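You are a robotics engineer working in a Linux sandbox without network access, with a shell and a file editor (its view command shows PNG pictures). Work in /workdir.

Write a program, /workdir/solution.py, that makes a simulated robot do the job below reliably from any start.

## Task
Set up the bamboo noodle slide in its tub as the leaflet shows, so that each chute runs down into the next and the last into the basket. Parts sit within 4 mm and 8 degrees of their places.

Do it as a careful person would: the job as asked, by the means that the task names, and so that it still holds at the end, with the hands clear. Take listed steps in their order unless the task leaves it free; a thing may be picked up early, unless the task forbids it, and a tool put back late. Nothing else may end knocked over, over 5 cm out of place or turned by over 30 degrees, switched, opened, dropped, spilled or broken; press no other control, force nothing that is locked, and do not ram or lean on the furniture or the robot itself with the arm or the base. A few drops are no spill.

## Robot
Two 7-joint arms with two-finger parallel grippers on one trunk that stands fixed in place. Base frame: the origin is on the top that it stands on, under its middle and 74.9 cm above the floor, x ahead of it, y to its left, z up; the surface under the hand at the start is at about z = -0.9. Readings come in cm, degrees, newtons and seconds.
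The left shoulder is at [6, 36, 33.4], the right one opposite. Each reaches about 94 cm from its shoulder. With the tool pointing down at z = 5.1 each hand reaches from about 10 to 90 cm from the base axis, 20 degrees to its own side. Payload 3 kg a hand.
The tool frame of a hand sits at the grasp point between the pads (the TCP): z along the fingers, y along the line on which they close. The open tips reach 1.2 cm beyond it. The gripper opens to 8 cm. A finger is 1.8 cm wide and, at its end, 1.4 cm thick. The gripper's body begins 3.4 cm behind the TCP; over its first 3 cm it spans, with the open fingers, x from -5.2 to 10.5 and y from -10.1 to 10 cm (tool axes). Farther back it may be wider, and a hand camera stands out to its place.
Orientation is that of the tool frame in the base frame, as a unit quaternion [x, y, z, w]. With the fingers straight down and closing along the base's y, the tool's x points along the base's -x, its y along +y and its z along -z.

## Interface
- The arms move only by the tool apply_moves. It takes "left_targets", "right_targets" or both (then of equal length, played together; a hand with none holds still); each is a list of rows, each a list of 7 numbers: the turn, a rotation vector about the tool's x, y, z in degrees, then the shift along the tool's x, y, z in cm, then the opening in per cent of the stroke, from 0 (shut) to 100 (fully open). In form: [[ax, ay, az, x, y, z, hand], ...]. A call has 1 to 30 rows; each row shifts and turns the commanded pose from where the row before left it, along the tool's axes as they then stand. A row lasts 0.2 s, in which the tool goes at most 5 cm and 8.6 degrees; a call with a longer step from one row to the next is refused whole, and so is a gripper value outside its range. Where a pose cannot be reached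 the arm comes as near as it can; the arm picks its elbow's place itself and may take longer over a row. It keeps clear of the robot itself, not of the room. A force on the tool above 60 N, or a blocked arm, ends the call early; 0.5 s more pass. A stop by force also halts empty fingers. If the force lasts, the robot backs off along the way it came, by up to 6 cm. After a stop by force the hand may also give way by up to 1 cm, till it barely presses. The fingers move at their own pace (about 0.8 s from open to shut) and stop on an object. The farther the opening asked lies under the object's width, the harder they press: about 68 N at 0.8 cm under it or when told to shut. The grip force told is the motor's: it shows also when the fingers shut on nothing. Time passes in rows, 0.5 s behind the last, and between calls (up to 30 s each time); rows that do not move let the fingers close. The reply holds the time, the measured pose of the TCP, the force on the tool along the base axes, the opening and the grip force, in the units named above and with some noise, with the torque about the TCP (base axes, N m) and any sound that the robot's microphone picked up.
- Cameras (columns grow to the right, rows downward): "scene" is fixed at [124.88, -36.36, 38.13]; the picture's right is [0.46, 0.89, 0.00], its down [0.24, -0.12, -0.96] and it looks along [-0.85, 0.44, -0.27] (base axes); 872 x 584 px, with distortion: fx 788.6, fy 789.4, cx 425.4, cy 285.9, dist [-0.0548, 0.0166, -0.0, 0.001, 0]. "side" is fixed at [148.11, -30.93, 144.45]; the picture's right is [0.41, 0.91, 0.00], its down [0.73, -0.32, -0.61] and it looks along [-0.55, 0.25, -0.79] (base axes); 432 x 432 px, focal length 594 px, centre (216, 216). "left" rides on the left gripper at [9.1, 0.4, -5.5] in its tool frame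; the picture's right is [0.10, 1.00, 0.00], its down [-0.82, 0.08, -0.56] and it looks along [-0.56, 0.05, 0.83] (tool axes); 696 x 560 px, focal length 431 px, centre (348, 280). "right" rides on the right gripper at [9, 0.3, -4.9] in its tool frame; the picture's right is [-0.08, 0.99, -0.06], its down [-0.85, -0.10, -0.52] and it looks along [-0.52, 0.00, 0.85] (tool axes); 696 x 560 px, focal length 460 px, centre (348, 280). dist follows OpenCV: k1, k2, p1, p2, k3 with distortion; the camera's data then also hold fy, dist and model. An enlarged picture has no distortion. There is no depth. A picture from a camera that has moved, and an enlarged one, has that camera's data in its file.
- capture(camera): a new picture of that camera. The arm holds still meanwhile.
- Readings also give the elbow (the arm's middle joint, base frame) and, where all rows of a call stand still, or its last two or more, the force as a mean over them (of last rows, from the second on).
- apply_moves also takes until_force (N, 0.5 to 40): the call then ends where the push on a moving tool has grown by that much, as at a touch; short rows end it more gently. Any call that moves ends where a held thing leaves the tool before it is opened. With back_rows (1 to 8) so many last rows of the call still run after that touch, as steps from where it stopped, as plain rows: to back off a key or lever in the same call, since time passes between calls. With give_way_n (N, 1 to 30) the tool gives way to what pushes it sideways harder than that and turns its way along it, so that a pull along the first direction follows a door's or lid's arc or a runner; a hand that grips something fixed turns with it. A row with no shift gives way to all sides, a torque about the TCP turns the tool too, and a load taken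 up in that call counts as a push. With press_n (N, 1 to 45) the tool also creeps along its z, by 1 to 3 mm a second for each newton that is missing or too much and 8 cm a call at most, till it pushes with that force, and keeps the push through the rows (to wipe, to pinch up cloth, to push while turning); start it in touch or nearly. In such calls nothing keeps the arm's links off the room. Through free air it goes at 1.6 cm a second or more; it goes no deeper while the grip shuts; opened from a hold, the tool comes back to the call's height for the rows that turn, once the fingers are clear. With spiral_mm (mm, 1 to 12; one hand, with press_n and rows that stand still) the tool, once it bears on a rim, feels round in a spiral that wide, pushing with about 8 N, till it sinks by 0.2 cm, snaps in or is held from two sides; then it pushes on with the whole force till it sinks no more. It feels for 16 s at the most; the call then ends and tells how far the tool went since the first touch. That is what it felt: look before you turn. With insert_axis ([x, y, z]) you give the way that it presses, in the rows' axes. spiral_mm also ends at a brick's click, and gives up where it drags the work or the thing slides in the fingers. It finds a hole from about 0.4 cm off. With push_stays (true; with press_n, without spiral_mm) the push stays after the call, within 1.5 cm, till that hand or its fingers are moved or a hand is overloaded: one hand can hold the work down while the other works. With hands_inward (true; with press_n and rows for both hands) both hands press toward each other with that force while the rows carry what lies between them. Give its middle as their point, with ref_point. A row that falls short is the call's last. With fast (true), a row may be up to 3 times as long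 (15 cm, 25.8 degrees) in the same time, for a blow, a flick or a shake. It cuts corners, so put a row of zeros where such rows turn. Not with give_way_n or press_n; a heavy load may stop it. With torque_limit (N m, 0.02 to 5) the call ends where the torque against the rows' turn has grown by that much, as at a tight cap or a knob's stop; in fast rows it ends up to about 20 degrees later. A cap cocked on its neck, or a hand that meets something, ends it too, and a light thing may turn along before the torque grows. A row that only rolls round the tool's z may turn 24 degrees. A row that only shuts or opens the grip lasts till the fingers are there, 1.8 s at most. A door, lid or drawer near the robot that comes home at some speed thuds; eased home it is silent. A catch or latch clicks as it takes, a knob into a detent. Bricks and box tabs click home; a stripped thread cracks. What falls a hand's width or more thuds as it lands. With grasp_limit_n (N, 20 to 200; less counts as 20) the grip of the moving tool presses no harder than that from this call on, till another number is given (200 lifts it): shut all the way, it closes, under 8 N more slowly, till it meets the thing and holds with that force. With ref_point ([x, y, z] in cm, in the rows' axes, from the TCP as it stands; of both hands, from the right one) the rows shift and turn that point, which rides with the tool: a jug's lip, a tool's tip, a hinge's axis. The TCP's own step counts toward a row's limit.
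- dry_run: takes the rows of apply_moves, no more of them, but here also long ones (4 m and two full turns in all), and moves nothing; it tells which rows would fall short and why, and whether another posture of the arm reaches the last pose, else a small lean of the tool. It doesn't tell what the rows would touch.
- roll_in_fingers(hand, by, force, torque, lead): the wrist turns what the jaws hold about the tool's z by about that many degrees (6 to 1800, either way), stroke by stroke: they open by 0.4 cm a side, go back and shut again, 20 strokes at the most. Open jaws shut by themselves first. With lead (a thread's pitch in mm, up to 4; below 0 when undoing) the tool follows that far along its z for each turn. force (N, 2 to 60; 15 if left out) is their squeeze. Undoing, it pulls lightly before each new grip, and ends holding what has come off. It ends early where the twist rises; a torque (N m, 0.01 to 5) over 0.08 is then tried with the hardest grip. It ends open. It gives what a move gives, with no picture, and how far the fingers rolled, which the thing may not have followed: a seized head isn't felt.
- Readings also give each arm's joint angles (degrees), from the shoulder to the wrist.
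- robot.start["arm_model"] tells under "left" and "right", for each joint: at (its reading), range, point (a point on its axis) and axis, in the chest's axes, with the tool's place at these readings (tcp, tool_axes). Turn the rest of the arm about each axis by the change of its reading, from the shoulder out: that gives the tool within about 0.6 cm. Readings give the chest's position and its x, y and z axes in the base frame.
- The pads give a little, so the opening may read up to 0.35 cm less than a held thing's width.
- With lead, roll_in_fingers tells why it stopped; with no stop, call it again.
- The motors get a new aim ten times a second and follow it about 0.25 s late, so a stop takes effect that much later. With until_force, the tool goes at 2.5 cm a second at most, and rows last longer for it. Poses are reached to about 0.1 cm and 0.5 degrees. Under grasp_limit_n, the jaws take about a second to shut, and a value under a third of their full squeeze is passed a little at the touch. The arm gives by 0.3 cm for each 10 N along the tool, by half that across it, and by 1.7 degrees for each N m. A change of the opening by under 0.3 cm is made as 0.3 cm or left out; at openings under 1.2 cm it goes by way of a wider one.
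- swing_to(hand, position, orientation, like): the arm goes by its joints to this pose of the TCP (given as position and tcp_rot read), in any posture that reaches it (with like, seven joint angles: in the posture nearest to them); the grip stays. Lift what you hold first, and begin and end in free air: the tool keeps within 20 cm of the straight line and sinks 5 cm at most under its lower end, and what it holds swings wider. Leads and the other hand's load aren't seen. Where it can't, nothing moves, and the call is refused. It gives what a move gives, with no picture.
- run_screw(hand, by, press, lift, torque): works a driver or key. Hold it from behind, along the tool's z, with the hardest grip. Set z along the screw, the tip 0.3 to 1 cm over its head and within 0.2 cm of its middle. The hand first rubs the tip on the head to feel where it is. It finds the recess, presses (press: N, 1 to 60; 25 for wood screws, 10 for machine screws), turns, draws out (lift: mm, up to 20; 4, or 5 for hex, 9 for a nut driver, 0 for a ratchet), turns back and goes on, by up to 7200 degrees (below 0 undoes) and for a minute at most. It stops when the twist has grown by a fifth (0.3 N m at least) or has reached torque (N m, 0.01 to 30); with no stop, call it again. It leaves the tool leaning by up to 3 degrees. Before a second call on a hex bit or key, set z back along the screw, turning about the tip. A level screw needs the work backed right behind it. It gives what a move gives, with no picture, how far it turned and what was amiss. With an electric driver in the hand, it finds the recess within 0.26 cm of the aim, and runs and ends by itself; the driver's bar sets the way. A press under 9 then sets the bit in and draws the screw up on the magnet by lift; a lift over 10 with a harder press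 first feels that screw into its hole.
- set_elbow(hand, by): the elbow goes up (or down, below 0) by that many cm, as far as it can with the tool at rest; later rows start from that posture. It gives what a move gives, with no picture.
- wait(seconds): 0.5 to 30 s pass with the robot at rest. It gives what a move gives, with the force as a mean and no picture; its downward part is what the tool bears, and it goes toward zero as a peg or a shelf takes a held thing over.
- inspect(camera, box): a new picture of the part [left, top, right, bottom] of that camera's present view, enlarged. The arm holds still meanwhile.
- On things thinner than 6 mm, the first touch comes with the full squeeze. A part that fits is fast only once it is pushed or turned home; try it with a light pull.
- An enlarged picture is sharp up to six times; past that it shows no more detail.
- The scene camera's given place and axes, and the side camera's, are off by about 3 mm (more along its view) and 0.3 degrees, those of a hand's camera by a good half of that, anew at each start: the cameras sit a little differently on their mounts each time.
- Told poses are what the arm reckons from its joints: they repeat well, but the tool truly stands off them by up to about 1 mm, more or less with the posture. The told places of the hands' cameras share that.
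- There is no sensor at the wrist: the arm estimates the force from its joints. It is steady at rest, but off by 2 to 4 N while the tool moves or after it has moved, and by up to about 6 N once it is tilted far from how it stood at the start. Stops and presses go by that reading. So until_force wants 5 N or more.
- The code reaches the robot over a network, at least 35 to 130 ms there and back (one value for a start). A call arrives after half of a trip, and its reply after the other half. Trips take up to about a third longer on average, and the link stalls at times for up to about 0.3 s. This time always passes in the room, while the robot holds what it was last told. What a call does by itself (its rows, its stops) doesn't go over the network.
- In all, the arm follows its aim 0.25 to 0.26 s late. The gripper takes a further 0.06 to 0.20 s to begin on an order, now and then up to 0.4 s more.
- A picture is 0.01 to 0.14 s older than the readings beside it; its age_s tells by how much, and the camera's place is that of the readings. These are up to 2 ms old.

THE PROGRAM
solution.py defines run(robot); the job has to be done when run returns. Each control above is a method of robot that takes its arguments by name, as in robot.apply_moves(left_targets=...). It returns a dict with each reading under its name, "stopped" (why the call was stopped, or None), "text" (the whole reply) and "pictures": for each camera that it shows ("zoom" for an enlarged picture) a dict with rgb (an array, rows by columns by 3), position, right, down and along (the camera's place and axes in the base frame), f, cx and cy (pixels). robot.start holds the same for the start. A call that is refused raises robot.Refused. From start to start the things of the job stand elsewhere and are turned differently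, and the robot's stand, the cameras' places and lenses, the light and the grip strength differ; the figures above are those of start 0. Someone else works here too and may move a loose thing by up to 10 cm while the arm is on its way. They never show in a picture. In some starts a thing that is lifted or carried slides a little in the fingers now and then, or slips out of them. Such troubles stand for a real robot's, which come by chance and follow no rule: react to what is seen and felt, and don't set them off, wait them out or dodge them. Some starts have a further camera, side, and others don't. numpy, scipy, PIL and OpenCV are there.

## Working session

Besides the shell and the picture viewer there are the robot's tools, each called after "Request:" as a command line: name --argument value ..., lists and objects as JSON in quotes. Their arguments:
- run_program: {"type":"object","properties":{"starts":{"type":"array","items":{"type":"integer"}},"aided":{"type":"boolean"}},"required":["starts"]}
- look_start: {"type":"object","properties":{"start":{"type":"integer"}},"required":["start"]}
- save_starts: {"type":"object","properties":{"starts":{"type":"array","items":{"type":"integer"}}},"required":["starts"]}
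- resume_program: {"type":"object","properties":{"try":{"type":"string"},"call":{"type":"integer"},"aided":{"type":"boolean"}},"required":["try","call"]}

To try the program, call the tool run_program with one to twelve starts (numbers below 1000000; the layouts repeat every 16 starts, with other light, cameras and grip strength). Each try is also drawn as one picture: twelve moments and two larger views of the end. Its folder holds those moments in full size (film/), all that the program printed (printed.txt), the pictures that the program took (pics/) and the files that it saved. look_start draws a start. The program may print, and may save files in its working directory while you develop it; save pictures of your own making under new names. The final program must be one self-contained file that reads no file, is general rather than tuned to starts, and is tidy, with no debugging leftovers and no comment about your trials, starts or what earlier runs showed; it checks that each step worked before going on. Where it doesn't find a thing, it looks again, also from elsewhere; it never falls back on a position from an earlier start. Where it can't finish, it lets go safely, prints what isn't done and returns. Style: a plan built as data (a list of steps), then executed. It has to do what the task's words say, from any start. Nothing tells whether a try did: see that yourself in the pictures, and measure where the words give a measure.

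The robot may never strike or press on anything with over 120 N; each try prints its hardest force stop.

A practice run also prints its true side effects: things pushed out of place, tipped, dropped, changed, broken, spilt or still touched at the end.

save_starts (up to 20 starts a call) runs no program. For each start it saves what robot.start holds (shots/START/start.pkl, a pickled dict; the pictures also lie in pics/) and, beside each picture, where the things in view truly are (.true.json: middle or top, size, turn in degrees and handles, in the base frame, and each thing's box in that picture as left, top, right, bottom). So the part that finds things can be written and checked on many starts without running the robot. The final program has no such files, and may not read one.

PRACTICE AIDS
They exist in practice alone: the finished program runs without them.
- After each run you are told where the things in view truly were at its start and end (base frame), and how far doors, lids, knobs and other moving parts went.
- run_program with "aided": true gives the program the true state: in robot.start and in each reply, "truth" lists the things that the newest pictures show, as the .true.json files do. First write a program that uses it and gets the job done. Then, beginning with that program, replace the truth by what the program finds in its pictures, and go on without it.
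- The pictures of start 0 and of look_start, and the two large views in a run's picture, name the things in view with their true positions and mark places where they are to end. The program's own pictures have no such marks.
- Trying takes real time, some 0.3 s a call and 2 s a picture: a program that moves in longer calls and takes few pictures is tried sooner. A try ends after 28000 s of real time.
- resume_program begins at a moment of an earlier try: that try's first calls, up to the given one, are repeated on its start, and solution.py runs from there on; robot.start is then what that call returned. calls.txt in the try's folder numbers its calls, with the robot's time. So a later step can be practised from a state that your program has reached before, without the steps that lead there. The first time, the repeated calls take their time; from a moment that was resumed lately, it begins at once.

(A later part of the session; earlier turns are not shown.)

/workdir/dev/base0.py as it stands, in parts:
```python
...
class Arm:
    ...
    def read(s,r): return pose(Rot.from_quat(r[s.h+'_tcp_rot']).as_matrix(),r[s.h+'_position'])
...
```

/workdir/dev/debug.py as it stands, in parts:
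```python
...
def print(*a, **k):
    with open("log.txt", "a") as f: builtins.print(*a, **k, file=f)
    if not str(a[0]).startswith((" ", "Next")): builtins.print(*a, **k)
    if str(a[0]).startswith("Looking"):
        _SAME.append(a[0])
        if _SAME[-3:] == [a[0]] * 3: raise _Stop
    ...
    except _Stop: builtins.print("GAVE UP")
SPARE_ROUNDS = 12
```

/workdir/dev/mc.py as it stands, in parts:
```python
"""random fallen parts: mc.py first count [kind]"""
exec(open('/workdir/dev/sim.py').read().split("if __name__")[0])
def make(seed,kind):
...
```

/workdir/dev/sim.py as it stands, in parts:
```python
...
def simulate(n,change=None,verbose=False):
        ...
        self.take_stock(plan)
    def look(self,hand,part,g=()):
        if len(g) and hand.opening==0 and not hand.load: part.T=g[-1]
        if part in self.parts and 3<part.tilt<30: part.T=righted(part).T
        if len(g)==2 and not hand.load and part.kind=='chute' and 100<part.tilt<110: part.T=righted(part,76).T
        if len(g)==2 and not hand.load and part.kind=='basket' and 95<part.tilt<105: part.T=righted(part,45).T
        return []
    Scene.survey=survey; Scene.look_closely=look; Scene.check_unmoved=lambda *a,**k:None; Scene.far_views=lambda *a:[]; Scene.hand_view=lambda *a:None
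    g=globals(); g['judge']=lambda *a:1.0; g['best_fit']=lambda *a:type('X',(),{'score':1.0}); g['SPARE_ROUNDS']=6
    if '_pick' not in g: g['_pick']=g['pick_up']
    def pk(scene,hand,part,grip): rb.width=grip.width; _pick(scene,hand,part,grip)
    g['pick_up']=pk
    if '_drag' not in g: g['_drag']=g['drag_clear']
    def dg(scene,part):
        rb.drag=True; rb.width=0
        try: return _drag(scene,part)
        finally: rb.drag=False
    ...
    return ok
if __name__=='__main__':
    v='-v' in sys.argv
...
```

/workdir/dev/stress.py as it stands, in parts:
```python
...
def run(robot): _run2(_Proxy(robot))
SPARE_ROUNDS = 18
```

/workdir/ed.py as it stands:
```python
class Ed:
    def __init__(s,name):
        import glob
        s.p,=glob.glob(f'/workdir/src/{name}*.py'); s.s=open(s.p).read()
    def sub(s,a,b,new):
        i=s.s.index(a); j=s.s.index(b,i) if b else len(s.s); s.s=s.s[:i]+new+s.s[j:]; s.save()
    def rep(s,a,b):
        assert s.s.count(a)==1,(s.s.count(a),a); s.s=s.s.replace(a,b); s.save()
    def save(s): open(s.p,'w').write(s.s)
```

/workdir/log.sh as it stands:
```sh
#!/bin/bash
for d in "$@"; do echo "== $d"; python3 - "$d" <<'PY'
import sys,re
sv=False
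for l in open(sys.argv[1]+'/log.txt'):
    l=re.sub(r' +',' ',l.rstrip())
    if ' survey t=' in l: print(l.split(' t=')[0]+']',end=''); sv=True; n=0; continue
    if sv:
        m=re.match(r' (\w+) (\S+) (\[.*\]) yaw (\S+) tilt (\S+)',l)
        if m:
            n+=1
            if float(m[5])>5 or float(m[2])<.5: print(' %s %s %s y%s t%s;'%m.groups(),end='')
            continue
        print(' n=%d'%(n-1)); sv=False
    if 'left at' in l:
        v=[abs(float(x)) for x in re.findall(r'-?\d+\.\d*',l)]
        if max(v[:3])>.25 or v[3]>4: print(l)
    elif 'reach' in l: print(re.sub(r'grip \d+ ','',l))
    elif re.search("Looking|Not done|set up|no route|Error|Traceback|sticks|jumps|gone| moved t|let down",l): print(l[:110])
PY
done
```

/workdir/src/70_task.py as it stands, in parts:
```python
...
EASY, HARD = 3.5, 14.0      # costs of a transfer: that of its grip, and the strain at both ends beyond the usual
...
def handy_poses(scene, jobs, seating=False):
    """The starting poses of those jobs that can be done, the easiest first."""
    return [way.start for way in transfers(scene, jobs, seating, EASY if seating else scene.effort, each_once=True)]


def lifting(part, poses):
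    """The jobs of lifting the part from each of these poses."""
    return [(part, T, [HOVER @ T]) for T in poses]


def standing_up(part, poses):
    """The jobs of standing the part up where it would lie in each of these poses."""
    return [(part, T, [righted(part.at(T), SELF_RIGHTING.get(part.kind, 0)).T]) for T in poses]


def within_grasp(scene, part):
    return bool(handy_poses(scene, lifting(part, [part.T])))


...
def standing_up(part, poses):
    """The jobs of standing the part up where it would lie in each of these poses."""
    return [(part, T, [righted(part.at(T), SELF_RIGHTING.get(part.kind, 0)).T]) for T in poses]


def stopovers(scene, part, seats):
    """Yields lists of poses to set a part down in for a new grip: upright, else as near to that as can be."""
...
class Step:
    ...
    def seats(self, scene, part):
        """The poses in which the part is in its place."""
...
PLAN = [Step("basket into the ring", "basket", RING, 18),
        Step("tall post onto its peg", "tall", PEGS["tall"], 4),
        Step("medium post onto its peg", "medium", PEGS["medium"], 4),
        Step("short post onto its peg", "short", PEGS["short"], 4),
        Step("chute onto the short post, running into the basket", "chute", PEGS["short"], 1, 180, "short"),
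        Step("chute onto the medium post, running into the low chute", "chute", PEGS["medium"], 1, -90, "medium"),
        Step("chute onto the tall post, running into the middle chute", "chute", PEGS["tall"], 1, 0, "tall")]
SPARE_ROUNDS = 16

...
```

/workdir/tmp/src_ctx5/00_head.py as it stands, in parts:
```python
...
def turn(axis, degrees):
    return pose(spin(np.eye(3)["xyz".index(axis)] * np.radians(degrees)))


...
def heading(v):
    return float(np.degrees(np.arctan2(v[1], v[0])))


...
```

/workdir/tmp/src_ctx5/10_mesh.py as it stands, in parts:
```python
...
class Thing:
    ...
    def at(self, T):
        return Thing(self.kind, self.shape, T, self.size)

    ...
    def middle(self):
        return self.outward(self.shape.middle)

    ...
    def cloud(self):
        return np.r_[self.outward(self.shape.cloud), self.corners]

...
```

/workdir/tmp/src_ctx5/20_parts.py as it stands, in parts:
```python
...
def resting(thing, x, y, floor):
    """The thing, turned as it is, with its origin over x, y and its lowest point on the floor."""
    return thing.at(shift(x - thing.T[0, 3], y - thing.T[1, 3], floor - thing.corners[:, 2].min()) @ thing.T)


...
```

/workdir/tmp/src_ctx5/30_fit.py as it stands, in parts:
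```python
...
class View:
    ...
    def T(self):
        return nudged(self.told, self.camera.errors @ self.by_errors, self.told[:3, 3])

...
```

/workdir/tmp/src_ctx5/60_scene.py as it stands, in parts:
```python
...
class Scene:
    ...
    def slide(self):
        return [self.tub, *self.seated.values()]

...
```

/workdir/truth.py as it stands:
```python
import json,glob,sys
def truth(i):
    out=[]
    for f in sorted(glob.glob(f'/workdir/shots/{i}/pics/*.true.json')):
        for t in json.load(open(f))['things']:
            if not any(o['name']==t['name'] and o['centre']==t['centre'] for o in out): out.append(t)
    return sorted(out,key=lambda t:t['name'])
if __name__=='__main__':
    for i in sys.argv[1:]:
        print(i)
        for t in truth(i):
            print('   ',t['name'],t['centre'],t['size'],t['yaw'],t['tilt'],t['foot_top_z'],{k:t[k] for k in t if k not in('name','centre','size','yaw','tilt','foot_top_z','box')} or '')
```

```bash
cd /workdir && export OMP_NUM_THREADS=1 OPENBLAS_NUM_THREADS=1 && python3 - <<'E'
from ed import Ed
e=Ed('70')
i=e.s.rindex('def standing_up('); j=e.s.index('def stopovers(')
e.s=e.s[:i]+e.s[j:]; e.save()
e.rep("handy_poses(scene, [(part, T, seats) for T in upright], True, EASY)","handy_poses(scene, [(part, T, seats) for T in upright], seating=True)")
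e.rep("np.inf if seating else HARD)","np.inf if seating else scene.effort)")
e.rep("anyhow = [] if within_grasp(scene, chute) else [(chute, T, [T]) for T in ends]","anyhow = [] if within_grasp(scene, chute) else lifting(chute, ends)")
e.rep('''    for parts in (strays, [part for part in loose if part.kind == step.kind and part not in strays]):
''','''    own = [part for part in loose if part.kind == step.kind and part not in strays]
    for parts, scene.effort in itertools.product((strays, own), (HARD, np.inf)):
''')
e=Ed('60')
e.rep('''        self.alarms = []    # where things stood that seemed to have moved
''','''        self.alarms = []    # where things stood that seemed to have moved
        self.effort = 0.0   # the highest cost of a transfer that is considered at present
''')
E
cat > dev/mc13.py <<'E'
"""layout variations around the awkward part: mc13.py layout first count [radius]"""
exec(open('/workdir/dev/sim.py').read().split("if __name__")[0])
def make(seed,R):
    rng=np.random.default_rng(seed)
    def change(th,B):
        sc=type('S',(),{})(); sc.tub=th[0]; sc.slide=[th[0]]; loose=th[2:]
        odd=max(loose,key=lambda p:p.tilt*10*(p.tilt>20)+(p.kind=='chute')*50-p.middle[0]); loose.remove(odd)
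        s=rng.uniform(.94,1.08); z=th[0].T[2,3]
        for t in th[2:]+th[:1]: t.size=s
        for st in PLAN:
            c=[p for p in loose if p.kind==st.kind]
            if not c or not st.seats(sc,c[0]): break
            loose.remove(c[0]); c[0].T=st.seats(sc,c[0])[0]; sc.slide.append(c[0])
        tree=cKDTree(np.concatenate([t.cloud for t in th+B if t is not odd]))
        while True:
            xy=odd.T[:2,3]+rng.uniform(-R,R,2); T=turn('z',rng.uniform(-5,5)*R)@odd.T
            for f in (0,.8):
                q=resting(odd.at(T),*xy,z+f); c=q.cloud[q.cloud[:,2]>z+f+.55]
                if tree.query(c)[0].min()>.1 and q.cloud[np.abs(q.cloud[:,1]-36)<11][:,0].min(initial=99)>16.5: break
            else: continue
            odd.T=q.T; print('seed',seed,'s %.2f'%s,odd.middle.round(0),'yaw %.0f tilt %.0f'%(heading(odd.T[:3,0]),odd.tilt),end=' '); return
    return change
a=[x for x in sys.argv[1:] if x!='-v']
for seed in range(int(a[1]),int(a[1])+int(a[2])): simulate(int(a[0]),make(seed,float(a[3]) if len(a)>3 else 1.2),'-v' in sys.argv)
E
sed -n 95,156p src/10_mesh.py; (timeout 500 python3 dev/mc13.py 13 0 12 > tmp/a.txt 2>&1 &); timeout 500 python3 dev/mc13.py 13 12 12; sleep 20; cat tmp/a.txt
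```

```text
                inside &= rays[near] @ walls[:, k].T >= -1e-9
            ray, face = np.nonzero(inside)
            ray = near[ray]
            depth = np.sum(normals[face] * q[face, 0], 1) / np.minimum(np.sum(normals[face] * rays[ray], 1), -1e-9)
            hidden[ray[depth < reach[ray] - slack]] = True
        return hidden

    def outline(self, eye):
        """The edge points seen from the eye: their numbers and the paints to their left and right."""
        front = (self.facing(eye) > 0)[self.edge_faces]
        index = np.flatnonzero((front[:, 0] != front[:, 1]) | (self.edge_shows & front.any(1)))
        index = index[~self.hides(eye, self.edge_points[index])]
        return index, np.where(front[index], self.paint[self.edge_faces[index]], PLAIN)

    def skin(self, eye, most=150):
        """Some cloud points that are seen squarely from the eye, and their paints."""
        index = np.flatnonzero(self.facing(eye)[self.cloud_faces] > 0.4)
        index = index[::len(index) // most + 1]
        index = index[~self.hides(eye, self.cloud[index])]
        return self.cloud[index], self.paint[self.cloud_faces[index]]


class Thing:
    """A shape at a size and a pose."""

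    def __init__(self, kind, shape, T, size=1.0):
        self.kind, self.shape, self.T, self.size = kind, shape, T, size
        self.score = 0.0

    def at(self, T):
        return Thing(self.kind, self.shape, T, self.size)

    def outward(self, points):
        return carry(self.T, np.asarray(points, float) * self.size)

    def inward(self, points):
        return carry(inverse(self.T), points) / self.size

    def hides(self, eye, points):
        return self.shape.hides(self.inward(eye), self.inward(points), 0.3)

    @property
    def name(self):
        return self.kind + " post" * (self.kind in SHOULDER)

    @property
    def middle(self):
        return self.outward(self.shape.middle)

    @property
    def corners(self):
        return self.outward(self.shape.corners)

    @property
    def cloud(self):
        return np.r_[self.outward(self.shape.cloud), self.corners]

    @property
    def tilt(self):
        return angle(self.T[:3, 2], UP)


seed 12 s 0.98 [24. 46.  1.] yaw 129 tilt 76 13 OK cpu 16 nr 0 tr 0 l~c15 l~c9 l:c4
seed 13 s 1.06 [24. 48.  1.] yaw 130 tilt 76 13 OK cpu 10 nr 0 tr 0 l~c13 l~c9 l:c4
seed 14 s 1.06 [23. 47.  1.] yaw 138 tilt 76 13 OK cpu 8 nr 0 tr 0 l~c14 l~c9 l:c4
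seed 15 s 1.04 [24. 47.  1.] yaw 128 tilt 76 13 OK cpu 9 nr 0 tr 0 l~c14 l~c9 l:c4
seed 16 s 1.02 [23. 46.  1.] yaw 131 tilt 76 13 OK cpu 11 nr 0 tr 0 l~c13 l~c9 l:c4
seed 17 s 1.06 [22. 47.  1.] yaw 132 tilt 76 13 OK cpu 10 nr 0 tr 0 l~c11 l~c9 l:c4
seed 18 s 1.00 [24. 47.  1.] yaw 128 tilt 76 13 OK cpu 13 nr 0 tr 0 l~c13 l~c9 l:c4
seed 19 s 1.00 [24. 47.  1.] yaw 128 tilt 76 13 OK cpu 12 nr 0 tr 0 l~c15 l~c9 l:c4
seed 20 s 0.98 [23. 46.  1.] yaw 134 tilt 76 13 OK cpu 13 nr 0 tr 0 l~c13 l~c9 l:c4
seed 21 s 1.05 [23. 48.  1.] yaw 128 tilt 76 13 OK cpu 10 nr 0 tr 0 l~c13 l~c9 l:c4
seed 22 s 0.99 [23. 46.  1.] yaw 135 tilt 76 13 OK cpu 12 nr 0 tr 0 l~c11 l~c9 l:c4
seed 23 s 1.04 [23. 46.  1.] yaw 129 tilt 76 13 OK cpu 11 nr 0 tr 0 l~c14 l~c9 l:c4
seed 0 s 1.03 [22. 46.  1.] yaw 127 tilt 76 13 OK cpu 8 nr 0 tr 0 l~c11 l~c9 l:c4
seed 1 s 1.01 [25. 46.  2.] yaw 139 tilt 76 13 OK cpu 10 nr 0 tr 0 l~c11 l~c9 l:c4
seed 2 s 0.98 [23. 48.  1.] yaw 128 tilt 76 13 OK cpu 11 nr 0 tr 0 l~c12 l~c9 l:c4
seed 3 s 0.95 [23. 48.  1.] yaw 134 tilt 76 13 OK cpu 12 nr 0 tr 0 l~c12 l~c9 l:c4
seed 4 s 1.07 [23. 48.  1.] yaw 128 tilt 76 13 OK cpu 9 nr 0 tr 0 l~c13 l~c9 l:c4
seed 5 s 1.05 [24. 47.  1.] yaw 131 tilt 76 13 OK cpu 10 nr 0 tr 0 l~c13 l~c9 l:c4
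seed 6 s 1.02 [23. 47.  1.] yaw 132 tilt 76 13 OK cpu 13 nr 0 tr 0 l~c11 l~c9 l:c4
seed 7 s 1.03 [24. 48.  1.] yaw 130 tilt 76 13 OK cpu 11 nr 0 tr 0 l~c13 l~c9 l:c4
seed 8 s 0.99 [25. 46.  2.] yaw 137 tilt 76 13 OK cpu 11 nr 0 tr 0 l~c11 l~c9 l:c4
seed 9 s 1.06 [23. 47.  1.] yaw 137 tilt 76 13 OK cpu 9 nr 0 tr 0 l~c12 l~c9 l:c4
seed 10 s 1.07 [22. 48.  1.] yaw 129 tilt 76 13 OK cpu 10 nr 0 tr 0 l~c11 l~c9 l:c4
seed 11 s 0.96 [23. 48.  1.] yaw 128 tilt 76 13 OK cpu 13 nr 0 tr 0 l~c13 l~c9 l:c4
```

```bash
cd /workdir && export OMP_NUM_THREADS=1 OPENBLAS_NUM_THREADS=1 && (timeout 560 sh -c "python3 dev/mc13.py 14 0 8; python3 dev/mc13.py 6 0 10 3" > tmp/a.txt 2>&1 &); timeout 200 python3 dev/mc.py 2 1 post; timeout 350 sh -c "python3 dev/mc13.py 15 0 6;python3 dev/mc13.py 13 30 10 6" ; cat tmp/a.txt
```

```text
seed 2 step 1 [ 24. -15.   1.] tilt 90 13 FAIL cpu 61 nr 0 tr 13 
Looking again: its part is out of sight or out of reach.
seed 0 s 1.03 [ 69. -36.   2.] yaw 109 tilt 91 15 OK cpu 9 nr 0 tr 0 r~s6 r:s4 l:c6 l:c6 l:c3
seed 1 s 1.01 [ 71. -36.   2.] yaw 120 tilt 91 15 OK cpu 10 nr 0 tr 0 r~s6 r:s3 l:c6 l:c6 l:c3
seed 2 s 0.98 [ 69. -34.   2.] yaw 110 tilt 91 15 OK cpu 11 nr 0 tr 0 r~s6 r:s4 l:c6 l:c6 l:c3
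seed 3 s 0.95 [ 69. -34.   2.] yaw 116 tilt 91 15 OK cpu 11 nr 0 tr 0 r~s6 r:s4 l:c6 l:c5 l:c3
seed 4 s 1.07 [ 69. -34.   2.] yaw 110 tilt 91 15 OK cpu 9 nr 0 tr 0 r~s6 r:s3 l:c6 l:c6 l:c3
seed 5 s 1.05 [ 70. -35.   2.] yaw 112 tilt 91 15 OK cpu 9 nr 0 tr 0 r~s6 r:s3 l:c6 l:c6 l:c3
seed 30 s 0.97 [26. 52.  1.] yaw 123 tilt 76 13 OK cpu 11 nr 0 tr 0 l~c11 l~c9 l:c4
seed 31 s 1.07 [18. 49.  1.] yaw 132 tilt 76 13 OK cpu 13 nr 0 tr 0 l~c11 l~c10 r:c3
seed 32 s 0.96 [24. 46.  1.] yaw 123 tilt 76 13 OK cpu 17 nr 0 tr 0 l~c16 l~c9 l:c4
seed 33 s 1.00 [24. 52.  1.] yaw 119 tilt 76 13 OK cpu 10 nr 0 tr 0 l~c12 l~c9 l:c4
seed 34 s 0.94 [28. 44.  2.] yaw 142 tilt 76 13 OK cpu 21 nr 0 tr 0 DRAG l~c10 l~c9 l:c4
seed 35 s 0.99 [24. 52.  2.] yaw 160 tilt 76 13 OK cpu 14 nr 0 tr 0 l~c10 l~c9 l:c4
seed 36 s 0.97 [22. 52.  1.] yaw 127 tilt 76 13 OK cpu 13 nr 0 tr 0 l~c11 l~c9 l:c4
seed 37 s 1.04 [26. 41.  1.] yaw 145 tilt 76 13 FAIL cpu 64 nr 0 tr 13 
Looking again: its part is out of sight or out of reach.
seed 38 s 1.01 [21. 49.  1.] yaw 141 tilt 76 13 OK cpu 12 nr 0 tr 0 l~c11 l~c9 l:c4
seed 39 s 1.01 [23. 43.  1.] yaw 122 tilt 76 13 OK cpu 10 nr 0 tr 0 l~c12 l~c9 l:c4
seed 0 s 1.03 [36. 31.  2.] yaw 95 tilt 76 14 OK cpu 9 nr 0 tr 0 r~c9 r~c10 r:c3
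seed 1 s 1.01 [38. 31.  2.] yaw 106 tilt 76 14 OK cpu 8 nr 0 tr 0 l~c10 l~c11 r:c3
seed 2 s 0.98 [36. 33.  2.] yaw 96 tilt 76 14 OK cpu 11 nr 0 tr 0 l~c9 r~c10 r:c3
seed 3 s 0.95 [36. 33.  2.] yaw 102 tilt 76 14 OK cpu 11 nr 0 tr 0 l~c9 r~c10 r:c3
seed 4 s 1.07 [36. 33.  2.] yaw 96 tilt 76 14 OK cpu 10 nr 0 tr 0 l~c9 r~c10 r:c3
seed 5 s 1.05 [37. 32.  2.] yaw 98 tilt 76 14 OK cpu 10 nr 0 tr 0 l~c9 r~c10 r:c3
seed 6 s 1.02 [36. 32.  2.] yaw 100 tilt 76 14 OK cpu 10 nr 0 tr 0 r~c10 r~c10 r:c3
seed 7 s 1.03 [37. 33.  2.] yaw 98 tilt 76 14 OK cpu 11 nr 0 tr 0 l~c10 r~c10 r:c3
seed 0 s 1.03 [25. 38.  2.] yaw 147 tilt 1 6 OK cpu 2 nr 0 tr 0 r:c6
seed 1 s 1.01 [25. 37.  2.] yaw 172 tilt 1 6 OK cpu 2 nr 0 tr 0 r:c6
seed 2 s 0.98 [26. 40.  2.] yaw 155 tilt 1 6 OK cpu 2 nr 0 tr 0 r:c6
seed 3 s 0.95 [25. 37.  2.] yaw 169 tilt 1 6 OK cpu 2 nr 0 tr 0 r:c5
seed 4 s 1.07 [26. 40.  2.] yaw 146 tilt 1 6 OK cpu 2 nr 0 tr 0 r:c6
seed 5 s 1.05 [25. 41.  2.] yaw 144 tilt 1 6 OK cpu 3 nr 1 tr 0 r:c6 r:c6
seed 6 s 1.02 [26. 40.  2.] yaw 164 tilt 1 6 OK cpu 2 nr 0 tr 0 r:c6
seed 7 s 1.03 [26. 41.  2.] yaw 162 tilt 1 6 OK cpu 3 nr 0 tr 0 r:c9
seed 8 s 0.99 [26. 38.  2.] yaw 167 tilt 1 6 OK cpu 2 nr 0 tr 0 r:c5
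seed 9 s 1.06 [25. 41.  2.] yaw 144 tilt 1 6 OK cpu 2 nr 0 tr 0 r:c6
```

```bash
cd /workdir && export OMP_NUM_THREADS=1 OPENBLAS_NUM_THREADS=1 && sed -i "s/g\['SPARE_ROUNDS'\]=6/g['SPARE_ROUNDS']=8/" dev/sim.py && (timeout 570 python3 dev/mc.py 100 30 post > tmp/a.txt 2>&1 &); timeout 570 python3 dev/mc.py 130 30 post | cut -c1-110; cut -c1-110 tmp/a.txt
```

```text
seed 130 step 2 [ 39. -10.   3.] tilt 90 11 OK cpu 20 nr 0 tr 0 r~m4 l:m9 l:s4 l:c5 l:c5 l:c4
seed 131 step 2 [45. -9.  2.] tilt 90 7 OK cpu 10 nr 0 tr 0 r~m13 l:m3 r:s4 l:c3 l:c3 l:c4
seed 132 step 1 [ 37. -23.   2.] tilt 90 13 OK cpu 34 nr 0 tr 0 l~t8 r:t9 r:m3 r:s4 l:c3 l:c4 l~c13 l~c9 l:c4
seed 133 step 3 [ 44. -29.   3.] tilt 90 8 OK cpu 13 nr 0 tr 0 r~s8 r:s4 r:c5 l:c3 r:c4
seed 134 step 3 [ 67. -19.   2.] tilt 90 12 OK cpu 12 nr 0 tr 0 r~s5 l:s4 l:c4 l:c4 l:c6
seed 135 step 2 [ 32. -10.   1.] tilt 90 7 OK cpu 16 nr 0 tr 0 l~m10 l:m8 r:s4 l:c3 l:c3 l:c4
seed 136 step 1 [ 60. -19.   2.] tilt 90 15 OK cpu 17 nr 0 tr 0 r:t9 r:m3 r~s6 r:s4 l:c6 l:c6 l:c3
seed 137 step 3 [ 47. -16.   2.] tilt 90 7 OK cpu 11 nr 0 tr 0 l~s7 l:s3 l:c3 l:c3 l:c4
seed 138 step 2 [ 36. -42.   2.] tilt 90 10 OK cpu 21 nr 0 tr 0 r~m6 r:m11 r:s4 l:c4 l:c4 l:c3
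seed 139 step 2 [ 42. -13.   2.] tilt 90 7 OK cpu 8 nr 0 tr 0 l:m8 r:s4 l:c3 l:c3 l:c4
seed 140 step 3 [ 57. -27.   2.] tilt 90 10 OK cpu 11 nr 0 tr 0 r~s11 r:s4 l:c4 l:c4 l:c3
seed 141 step 3 [ 51. -34.   1.] tilt 90 6 OK cpu 10 nr 0 tr 0 r~s6 r:s4 l:c3 l:c4 r:c6
seed 142 step 1 [ 52. -23.   2.] tilt 90 0 OK cpu 17 nr 0 tr 0 r:t8 r:m3 r:s4 r:c6 l:c7 l:c5
seed 143 step 2 [ 51. -36.   2.] tilt 90 14 OK cpu 29 nr 0 tr 0 r~m4 r~m9 r:m3 r:s3 l:c3 l:c3 l~c8 r~c10 r:c3
seed 144 step 3 [ 48. -20.   2.] tilt 90 5 OK cpu 13 nr 0 tr 0 r~s6 r:s3 l:c4 l:c4 r:c4
seed 145 step 2 [ 44. -28.   3.] tilt 90 8 OK cpu 22 nr 0 tr 0 r~m5 r~m9 r:m3 r:s4 r:c5 l:c3 r:c4
seed 146 step 3 [ 53. -17.   2.] tilt 90 14 OK cpu 55 nr 0 tr 0 r~s4 r~s7 r:s3 l:c4 l:c3 l~c8 r~c10 r:c3
seed 147 step 3 [ 58. -22.   2.] tilt 90 0 OK cpu 13 nr 0 tr 0 l~s7 r:s4 r:c6 l:c7 l:c5
seed 148 step 2 [ 52. -16.   3.] tilt 90 1 OK cpu 21 nr 0 tr 0 r~m5 l:m9 r:s4 r:c5 l:c4 l:c3
seed 149 step 1 [ 32. -22.   2.] tilt 90 4 OK cpu 22 nr 1 tr 0 l~t12 l:t8 l:m3 l:s4 l:c4 l:c3 l:c5 l:c5
seed 150 step 1 [ 48. -35.   3.] tilt 90 8 OK cpu 9 nr 0 tr 0 r:t8 r:m3 r:s4 r:c5 l:c3 r:c4
seed 151 step 2 [ 46. -13.   3.] tilt 90 11 OK cpu 11 nr 0 tr 0 r~m9 r:m3 l:s4 l:c5 l:c5 l:c4
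seed 152 step 1 [ 32. -23.   1.] tilt 90 10 OK cpu 20 nr 0 tr 0 r~t9 r:t10 r:m3 r:s4 l:c4 l:c4 l:c3
seed 153 step 3 [53. -9.  2.] tilt 90 11 OK cpu 49 nr 0 tr 0 r~s7 r~s7 r:s4 l:c5 l:c5 l:c4
seed 154 step 2 [46. 11.  2.] tilt 90 4 OK cpu 31 nr 1 tr 0 l~t3 l~m6 r~m5 l:t3 r~m9 l:m3 l:s4 l:c4 l:c3 l:c5 
seed 155 step 1 [ 38. -24.   3.] tilt 90 1 OK cpu 9 nr 0 tr 0 r:t9 l:m3 r:s4 r:c5 l:c4 l:c3
seed 156 step 1 [ 41. -22.   2.] tilt 90 15 OK cpu 11 nr 0 tr 0 r:t8 r:m3 r~s6 r:s4 l:c6 l:c6 l:c3
seed 157 step 1 [ 50. -19.   2.] tilt 90 0 OK cpu 10 nr 0 tr 0 r:t8 r:m3 r:s4 r:c6 l:c7 l:c5
seed 158 step 3 [ 44. -24.   2.] tilt 90 6 OK cpu 8 nr 0 tr 0 r~s6 r:s4 l:c3 l:c4 r:c6
seed 159 step 3 [ 58. -31.   2.] tilt 90 14 OK cpu 16 nr 0 tr 0 r~s8 r:s3 l:c4 l:c3 l~c8 r~c10 r:c3
seed 100 step 3 [ 68. -20.   1.] tilt 90 12 OK cpu 11 nr 0 tr 0 r~s8 l:s3 l:c4 l:c4 l:c6
seed 101 step 3 [ 57. -23.   2.] tilt 90 4 OK cpu 12 nr 0 tr 0 r~s6 r:s4 l:c4 l:c3 l:c5
seed 102 step 1 [ 52. -13.   2.] tilt 90 7 OK cpu 10 nr 0 tr 0 r:t8 l:m3 r:s4 l:c3 l:c3 l:c4
seed 103 step 1 [ 32. -34.   2.] tilt 90 8 OK cpu 29 nr 0 tr 0 l~t6 r~t6 r:t10 r:m3 r:s4 r:c5 l:c3 r:c4
seed 104 step 3 [ 43. -31.   3.] tilt 90 11 OK cpu 13 nr 0 tr 0 r~s6 r:s4 l:c5 l:c5 l:c4
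seed 105 step 2 [52. 20.  2.] tilt 90 4 OK cpu 25 nr 4 tr 0 l~m6 l:m12 l:m13 l~m9 r~m9 l:m3 l:s4 l:c4 l:c3 l:c
seed 106 step 3 [ 66. -35.   3.] tilt 90 8 OK cpu 10 nr 0 tr 0 r~s9 r:s4 r:c5 l:c3 r:c4
seed 107 step 2 [ 62. -11.   2.] tilt 90 1 OK cpu 23 nr 0 tr 0 r~m7 l:m9 r:s4 r:c5 l:c4 l:c3
seed 108 step 3 [ 58. -19.   2.] tilt 90 0 OK cpu 15 nr 0 tr 0 r~s7 r:s4 r:c6 l:c7 l:c5
seed 109 step 2 [ 56. -20.   3.] tilt 90 8 OK cpu 6 nr 0 tr 0 r:m10 r:s4 r:c5 l:c3 r:c4
seed 110 step 3 [ 44. -48.   2.] tilt 90 9 OK cpu 11 nr 0 tr 0 r~s6 r:s3 l:c4 l:c3 l:c4
seed 111 step 1 [ 47. -12.   2.] tilt 90 7 OK cpu 18 nr 0 tr 0 r~t10 l:t9 l:m3 r:s4 l:c3 l:c3 l:c4
seed 112 step 1 [39. -8.  2.] tilt 90 3 OK cpu 21 nr 0 tr 0 r~t6 l:t9 l:m3 r:s4 l:c4 r:c4 l:c5
seed 113 step 1 [ 43. -29.   2.] tilt 90 4 OK cpu 9 nr 1 tr 0 r:t8 l:m3 l:s4 l:c4 l:c3 l:c5 l:c5
seed 114 step 3 [ 47. -28.   2.] tilt 90 2 OK cpu 7 nr 0 tr 0 r:s12 l:c4 l:c3 l:c6
seed 115 step 3 [ 53. -37.   2.] tilt 90 10 OK cpu 10 nr 0 tr 0 r~s8 r:s5 l:c4 l:c4 l:c3
seed 116 step 1 [61. -8.  2.] tilt 90 3 OK cpu 15 nr 0 tr 0 r~t5 r:t9 l:m3 r:s4 l:c4 r:c4 l:c5
seed 117 step 3 [ 51. -29.   2.] tilt 90 2 OK cpu 9 nr 0 tr 0 l~s7 l:s4 l:c4 l:c3 l:c6
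seed 118 step 3 [ 39. -26.   1.] tilt 90 6 OK cpu 11 nr 0 tr 0 r~s7 l:s5 l:c3 l:c4 r:c6
seed 119 step 3 [ 48. -27.   2.] tilt 90 6 OK cpu 8 nr 0 tr 0 r~s6 r:s4 l:c3 l:c4 r:c6
seed 120 step 3 [ 35. -17.   1.] tilt 90 5 OK cpu 10 nr 0 tr 0 r~s13 r:s3 l:c4 l:c4 r:c4
seed 121 step 2 [ 40. -11.   2.] tilt 90 4 OK cpu 8 nr 1 tr 0 l:m13 l:s4 l:c4 l:c3 l:c5 l:c5
seed 122 step 3 [ 61. -22.   2.] tilt 90 13 OK cpu 24 nr 0 tr 0 r~s7 l:s4 l:c3 l:c4 l~c13 l~c9 l:c4
seed 123 step 3 [ 62. -20.   2.] tilt 90 0 OK cpu 12 nr 0 tr 0 r~s6 r:s4 r:c6 l:c7 l:c5
seed 124 step 3 [ 59. -36.   2.] tilt 90 14 OK cpu 16 nr 0 tr 0 r:s12 l:c4 l:c3 l~c8 r~c10 r:c3
seed 125 step 3 [ 48. -32.   1.] tilt 90 7 OK cpu 8 nr 0 tr 0 r~s6 l:s3 l:c3 l:c3 l:c4
seed 126 step 1 [ 26. -24.   1.] tilt 90 4 OK cpu 16 nr 1 tr 0 l~t6 l:t8 l:m3 l:s4 l:c4 l:c3 l:c5 l:c5
seed 127 step 1 [ 33. -39.   2.] tilt 90 8 OK cpu 18 nr 0 tr 0 r~t8 r:t9 r:m3 r:s4 r:c5 l:c3 r:c4
seed 128 step 2 [ 44. -11.   3.] tilt 90 11 OK cpu 11 nr 0 tr 0 r~m11 r:m3 l:s4 l:c5 l:c5 l:c4
seed 129 step 2 [ 50. -20.   3.] tilt 90 8 OK cpu 7 nr 0 tr 0 r:m9 r:s4 r:c5 l:c3 r:c4
```

```bash
cd /workdir && sed -i 's/^SPARE_ROUNDS = 12/SPARE_ROUNDS = 30/' dev/debug.py && sed -i 's/^SPARE_ROUNDS = 18/SPARE_ROUNDS = 30/' dev/stress.py && sed -i 's/^SPARE_ROUNDS = 16/SPARE_ROUNDS = 33/' src/70_task.py && ./build.sh dev/stress.py; ./log.sh runs/021_start64 runs/021_start65 runs/021_start66 runs/021_start71 runs/021_start78| cut -c1-130 | grep -B1 -A2 "Looking\|left at\|sticks\|jumps"
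```

```text
1832 solution.py
 reach left tall [ 52. -17.7 8.5] cost 3.6 [-0. -0. 15.1] lean 0 open 5.9
Looking again: stopped in row 30 (left hand): the held thing left the tool; the commanded pose is now the meas
 [7 survey] tall 0.97 [47.63 11.63 3.02] y97.4 t82.9; n=7
 reach right tall [47.6 11.6 3. ] cost 10.7 [-0.6 0.3 10.8] lean 7 open 5.9 STOPOVER
Looking again: the tall post has slipped out.
 [9 survey] tall 0.99 [47.07 12.98 2.41] y-6.5 t87.2; n=7
 reach right tall [47.1 13. 2.4] cost 5.7 [-0.2 -0. 4.8] lean 3 open 5.9 STOPOVER
 left at [-0.11 -0.25 0.23] deg 6.5
 reach right tall [ 43.5 -21.9 1.3] cost 11.0 [-0.3 -0. 15. ] lean 39 open 5.9
 reach right medium [44.4 -8.7 5.7] cost 3.4 [-0. -0. 9.4] lean 0 open 5.9
--
 reach right short [ 52.1 -30.8 3.7] cost 4.1 [ 0. -0. 3.6] lean 0 open 5.8
Looking again: the short post is not where it should be.
 [15 survey] n=7
 reach right short [ 54.4 -26.2 3.7] cost 4.0 [-0. -0. 3.6] lean 0 open 5.8
Looking again: stopped in row 12 (right hand): the held thing left the tool; the commanded pose is now the mea
 [17 survey] n=7
 reach right short [ 58.5 -17.8 3.7] cost 4.1 [ 0. -0. 3.6] lean 0 open 5.8
--
 unmoved tub 0.82 unmoved leaflet 0.83 unmoved chute 0.60 unmoved tall 0.96 unmoved medium 0.98 unmoved short 
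Looking again: the chute is no longer where it was.
 [8 survey] n=7
 reach left tall [ 38.4 -18.4 9.6] cost 3.2 [ 0. -0. 15.5] lean 0 open 6.0
--
 reach left chute [40.3 43.2 2.5] cost 4.4 [ 2. -0. 3.8] lean 8 open 6.6
Looking again: the chute is not where it should be.
 [27 survey] n=7
 reach left chute [36.2 46.1 2.5] cost 5.4 [-2. 0. 4.4] lean 23 open 6.6
--
 reach right short [ 61.4 -38.5 3.9] cost 3.7 [ 0. -0. 4.1] lean 0 open 6.2
 sticks at 1.0969212121216785
 reach left chute [63.5 35.3 3.6] cost 3.9 [-1. 0. 4.3] lean 8 open 6.6
 reach left chute [53.6 33.6 3.6] cost 3.3 [ 2. -0. 3.9] lean 8 open 6.6
--
 reach left chute [54. 25.9 2.6] cost 11.3 [-8.4 0. 5.6] lean 43 open 2.0 STOPOVER
 left at [ 0.01 -0.27 0.08] deg 0.1
 reach right chute [ 56. -28.1 3.7] cost 3.1 [-2. 0. 4.4] lean 8 open 6.6
Looking again: stopped in row 15 (right hand): the held thing left the tool; the commanded pose is now the mea
 [36 survey] n=7
 reach right chute [ 56.2 -16.5 2.8] cost 6.5 [-2. -2.1 4.6] lean 12 open 1.4
```

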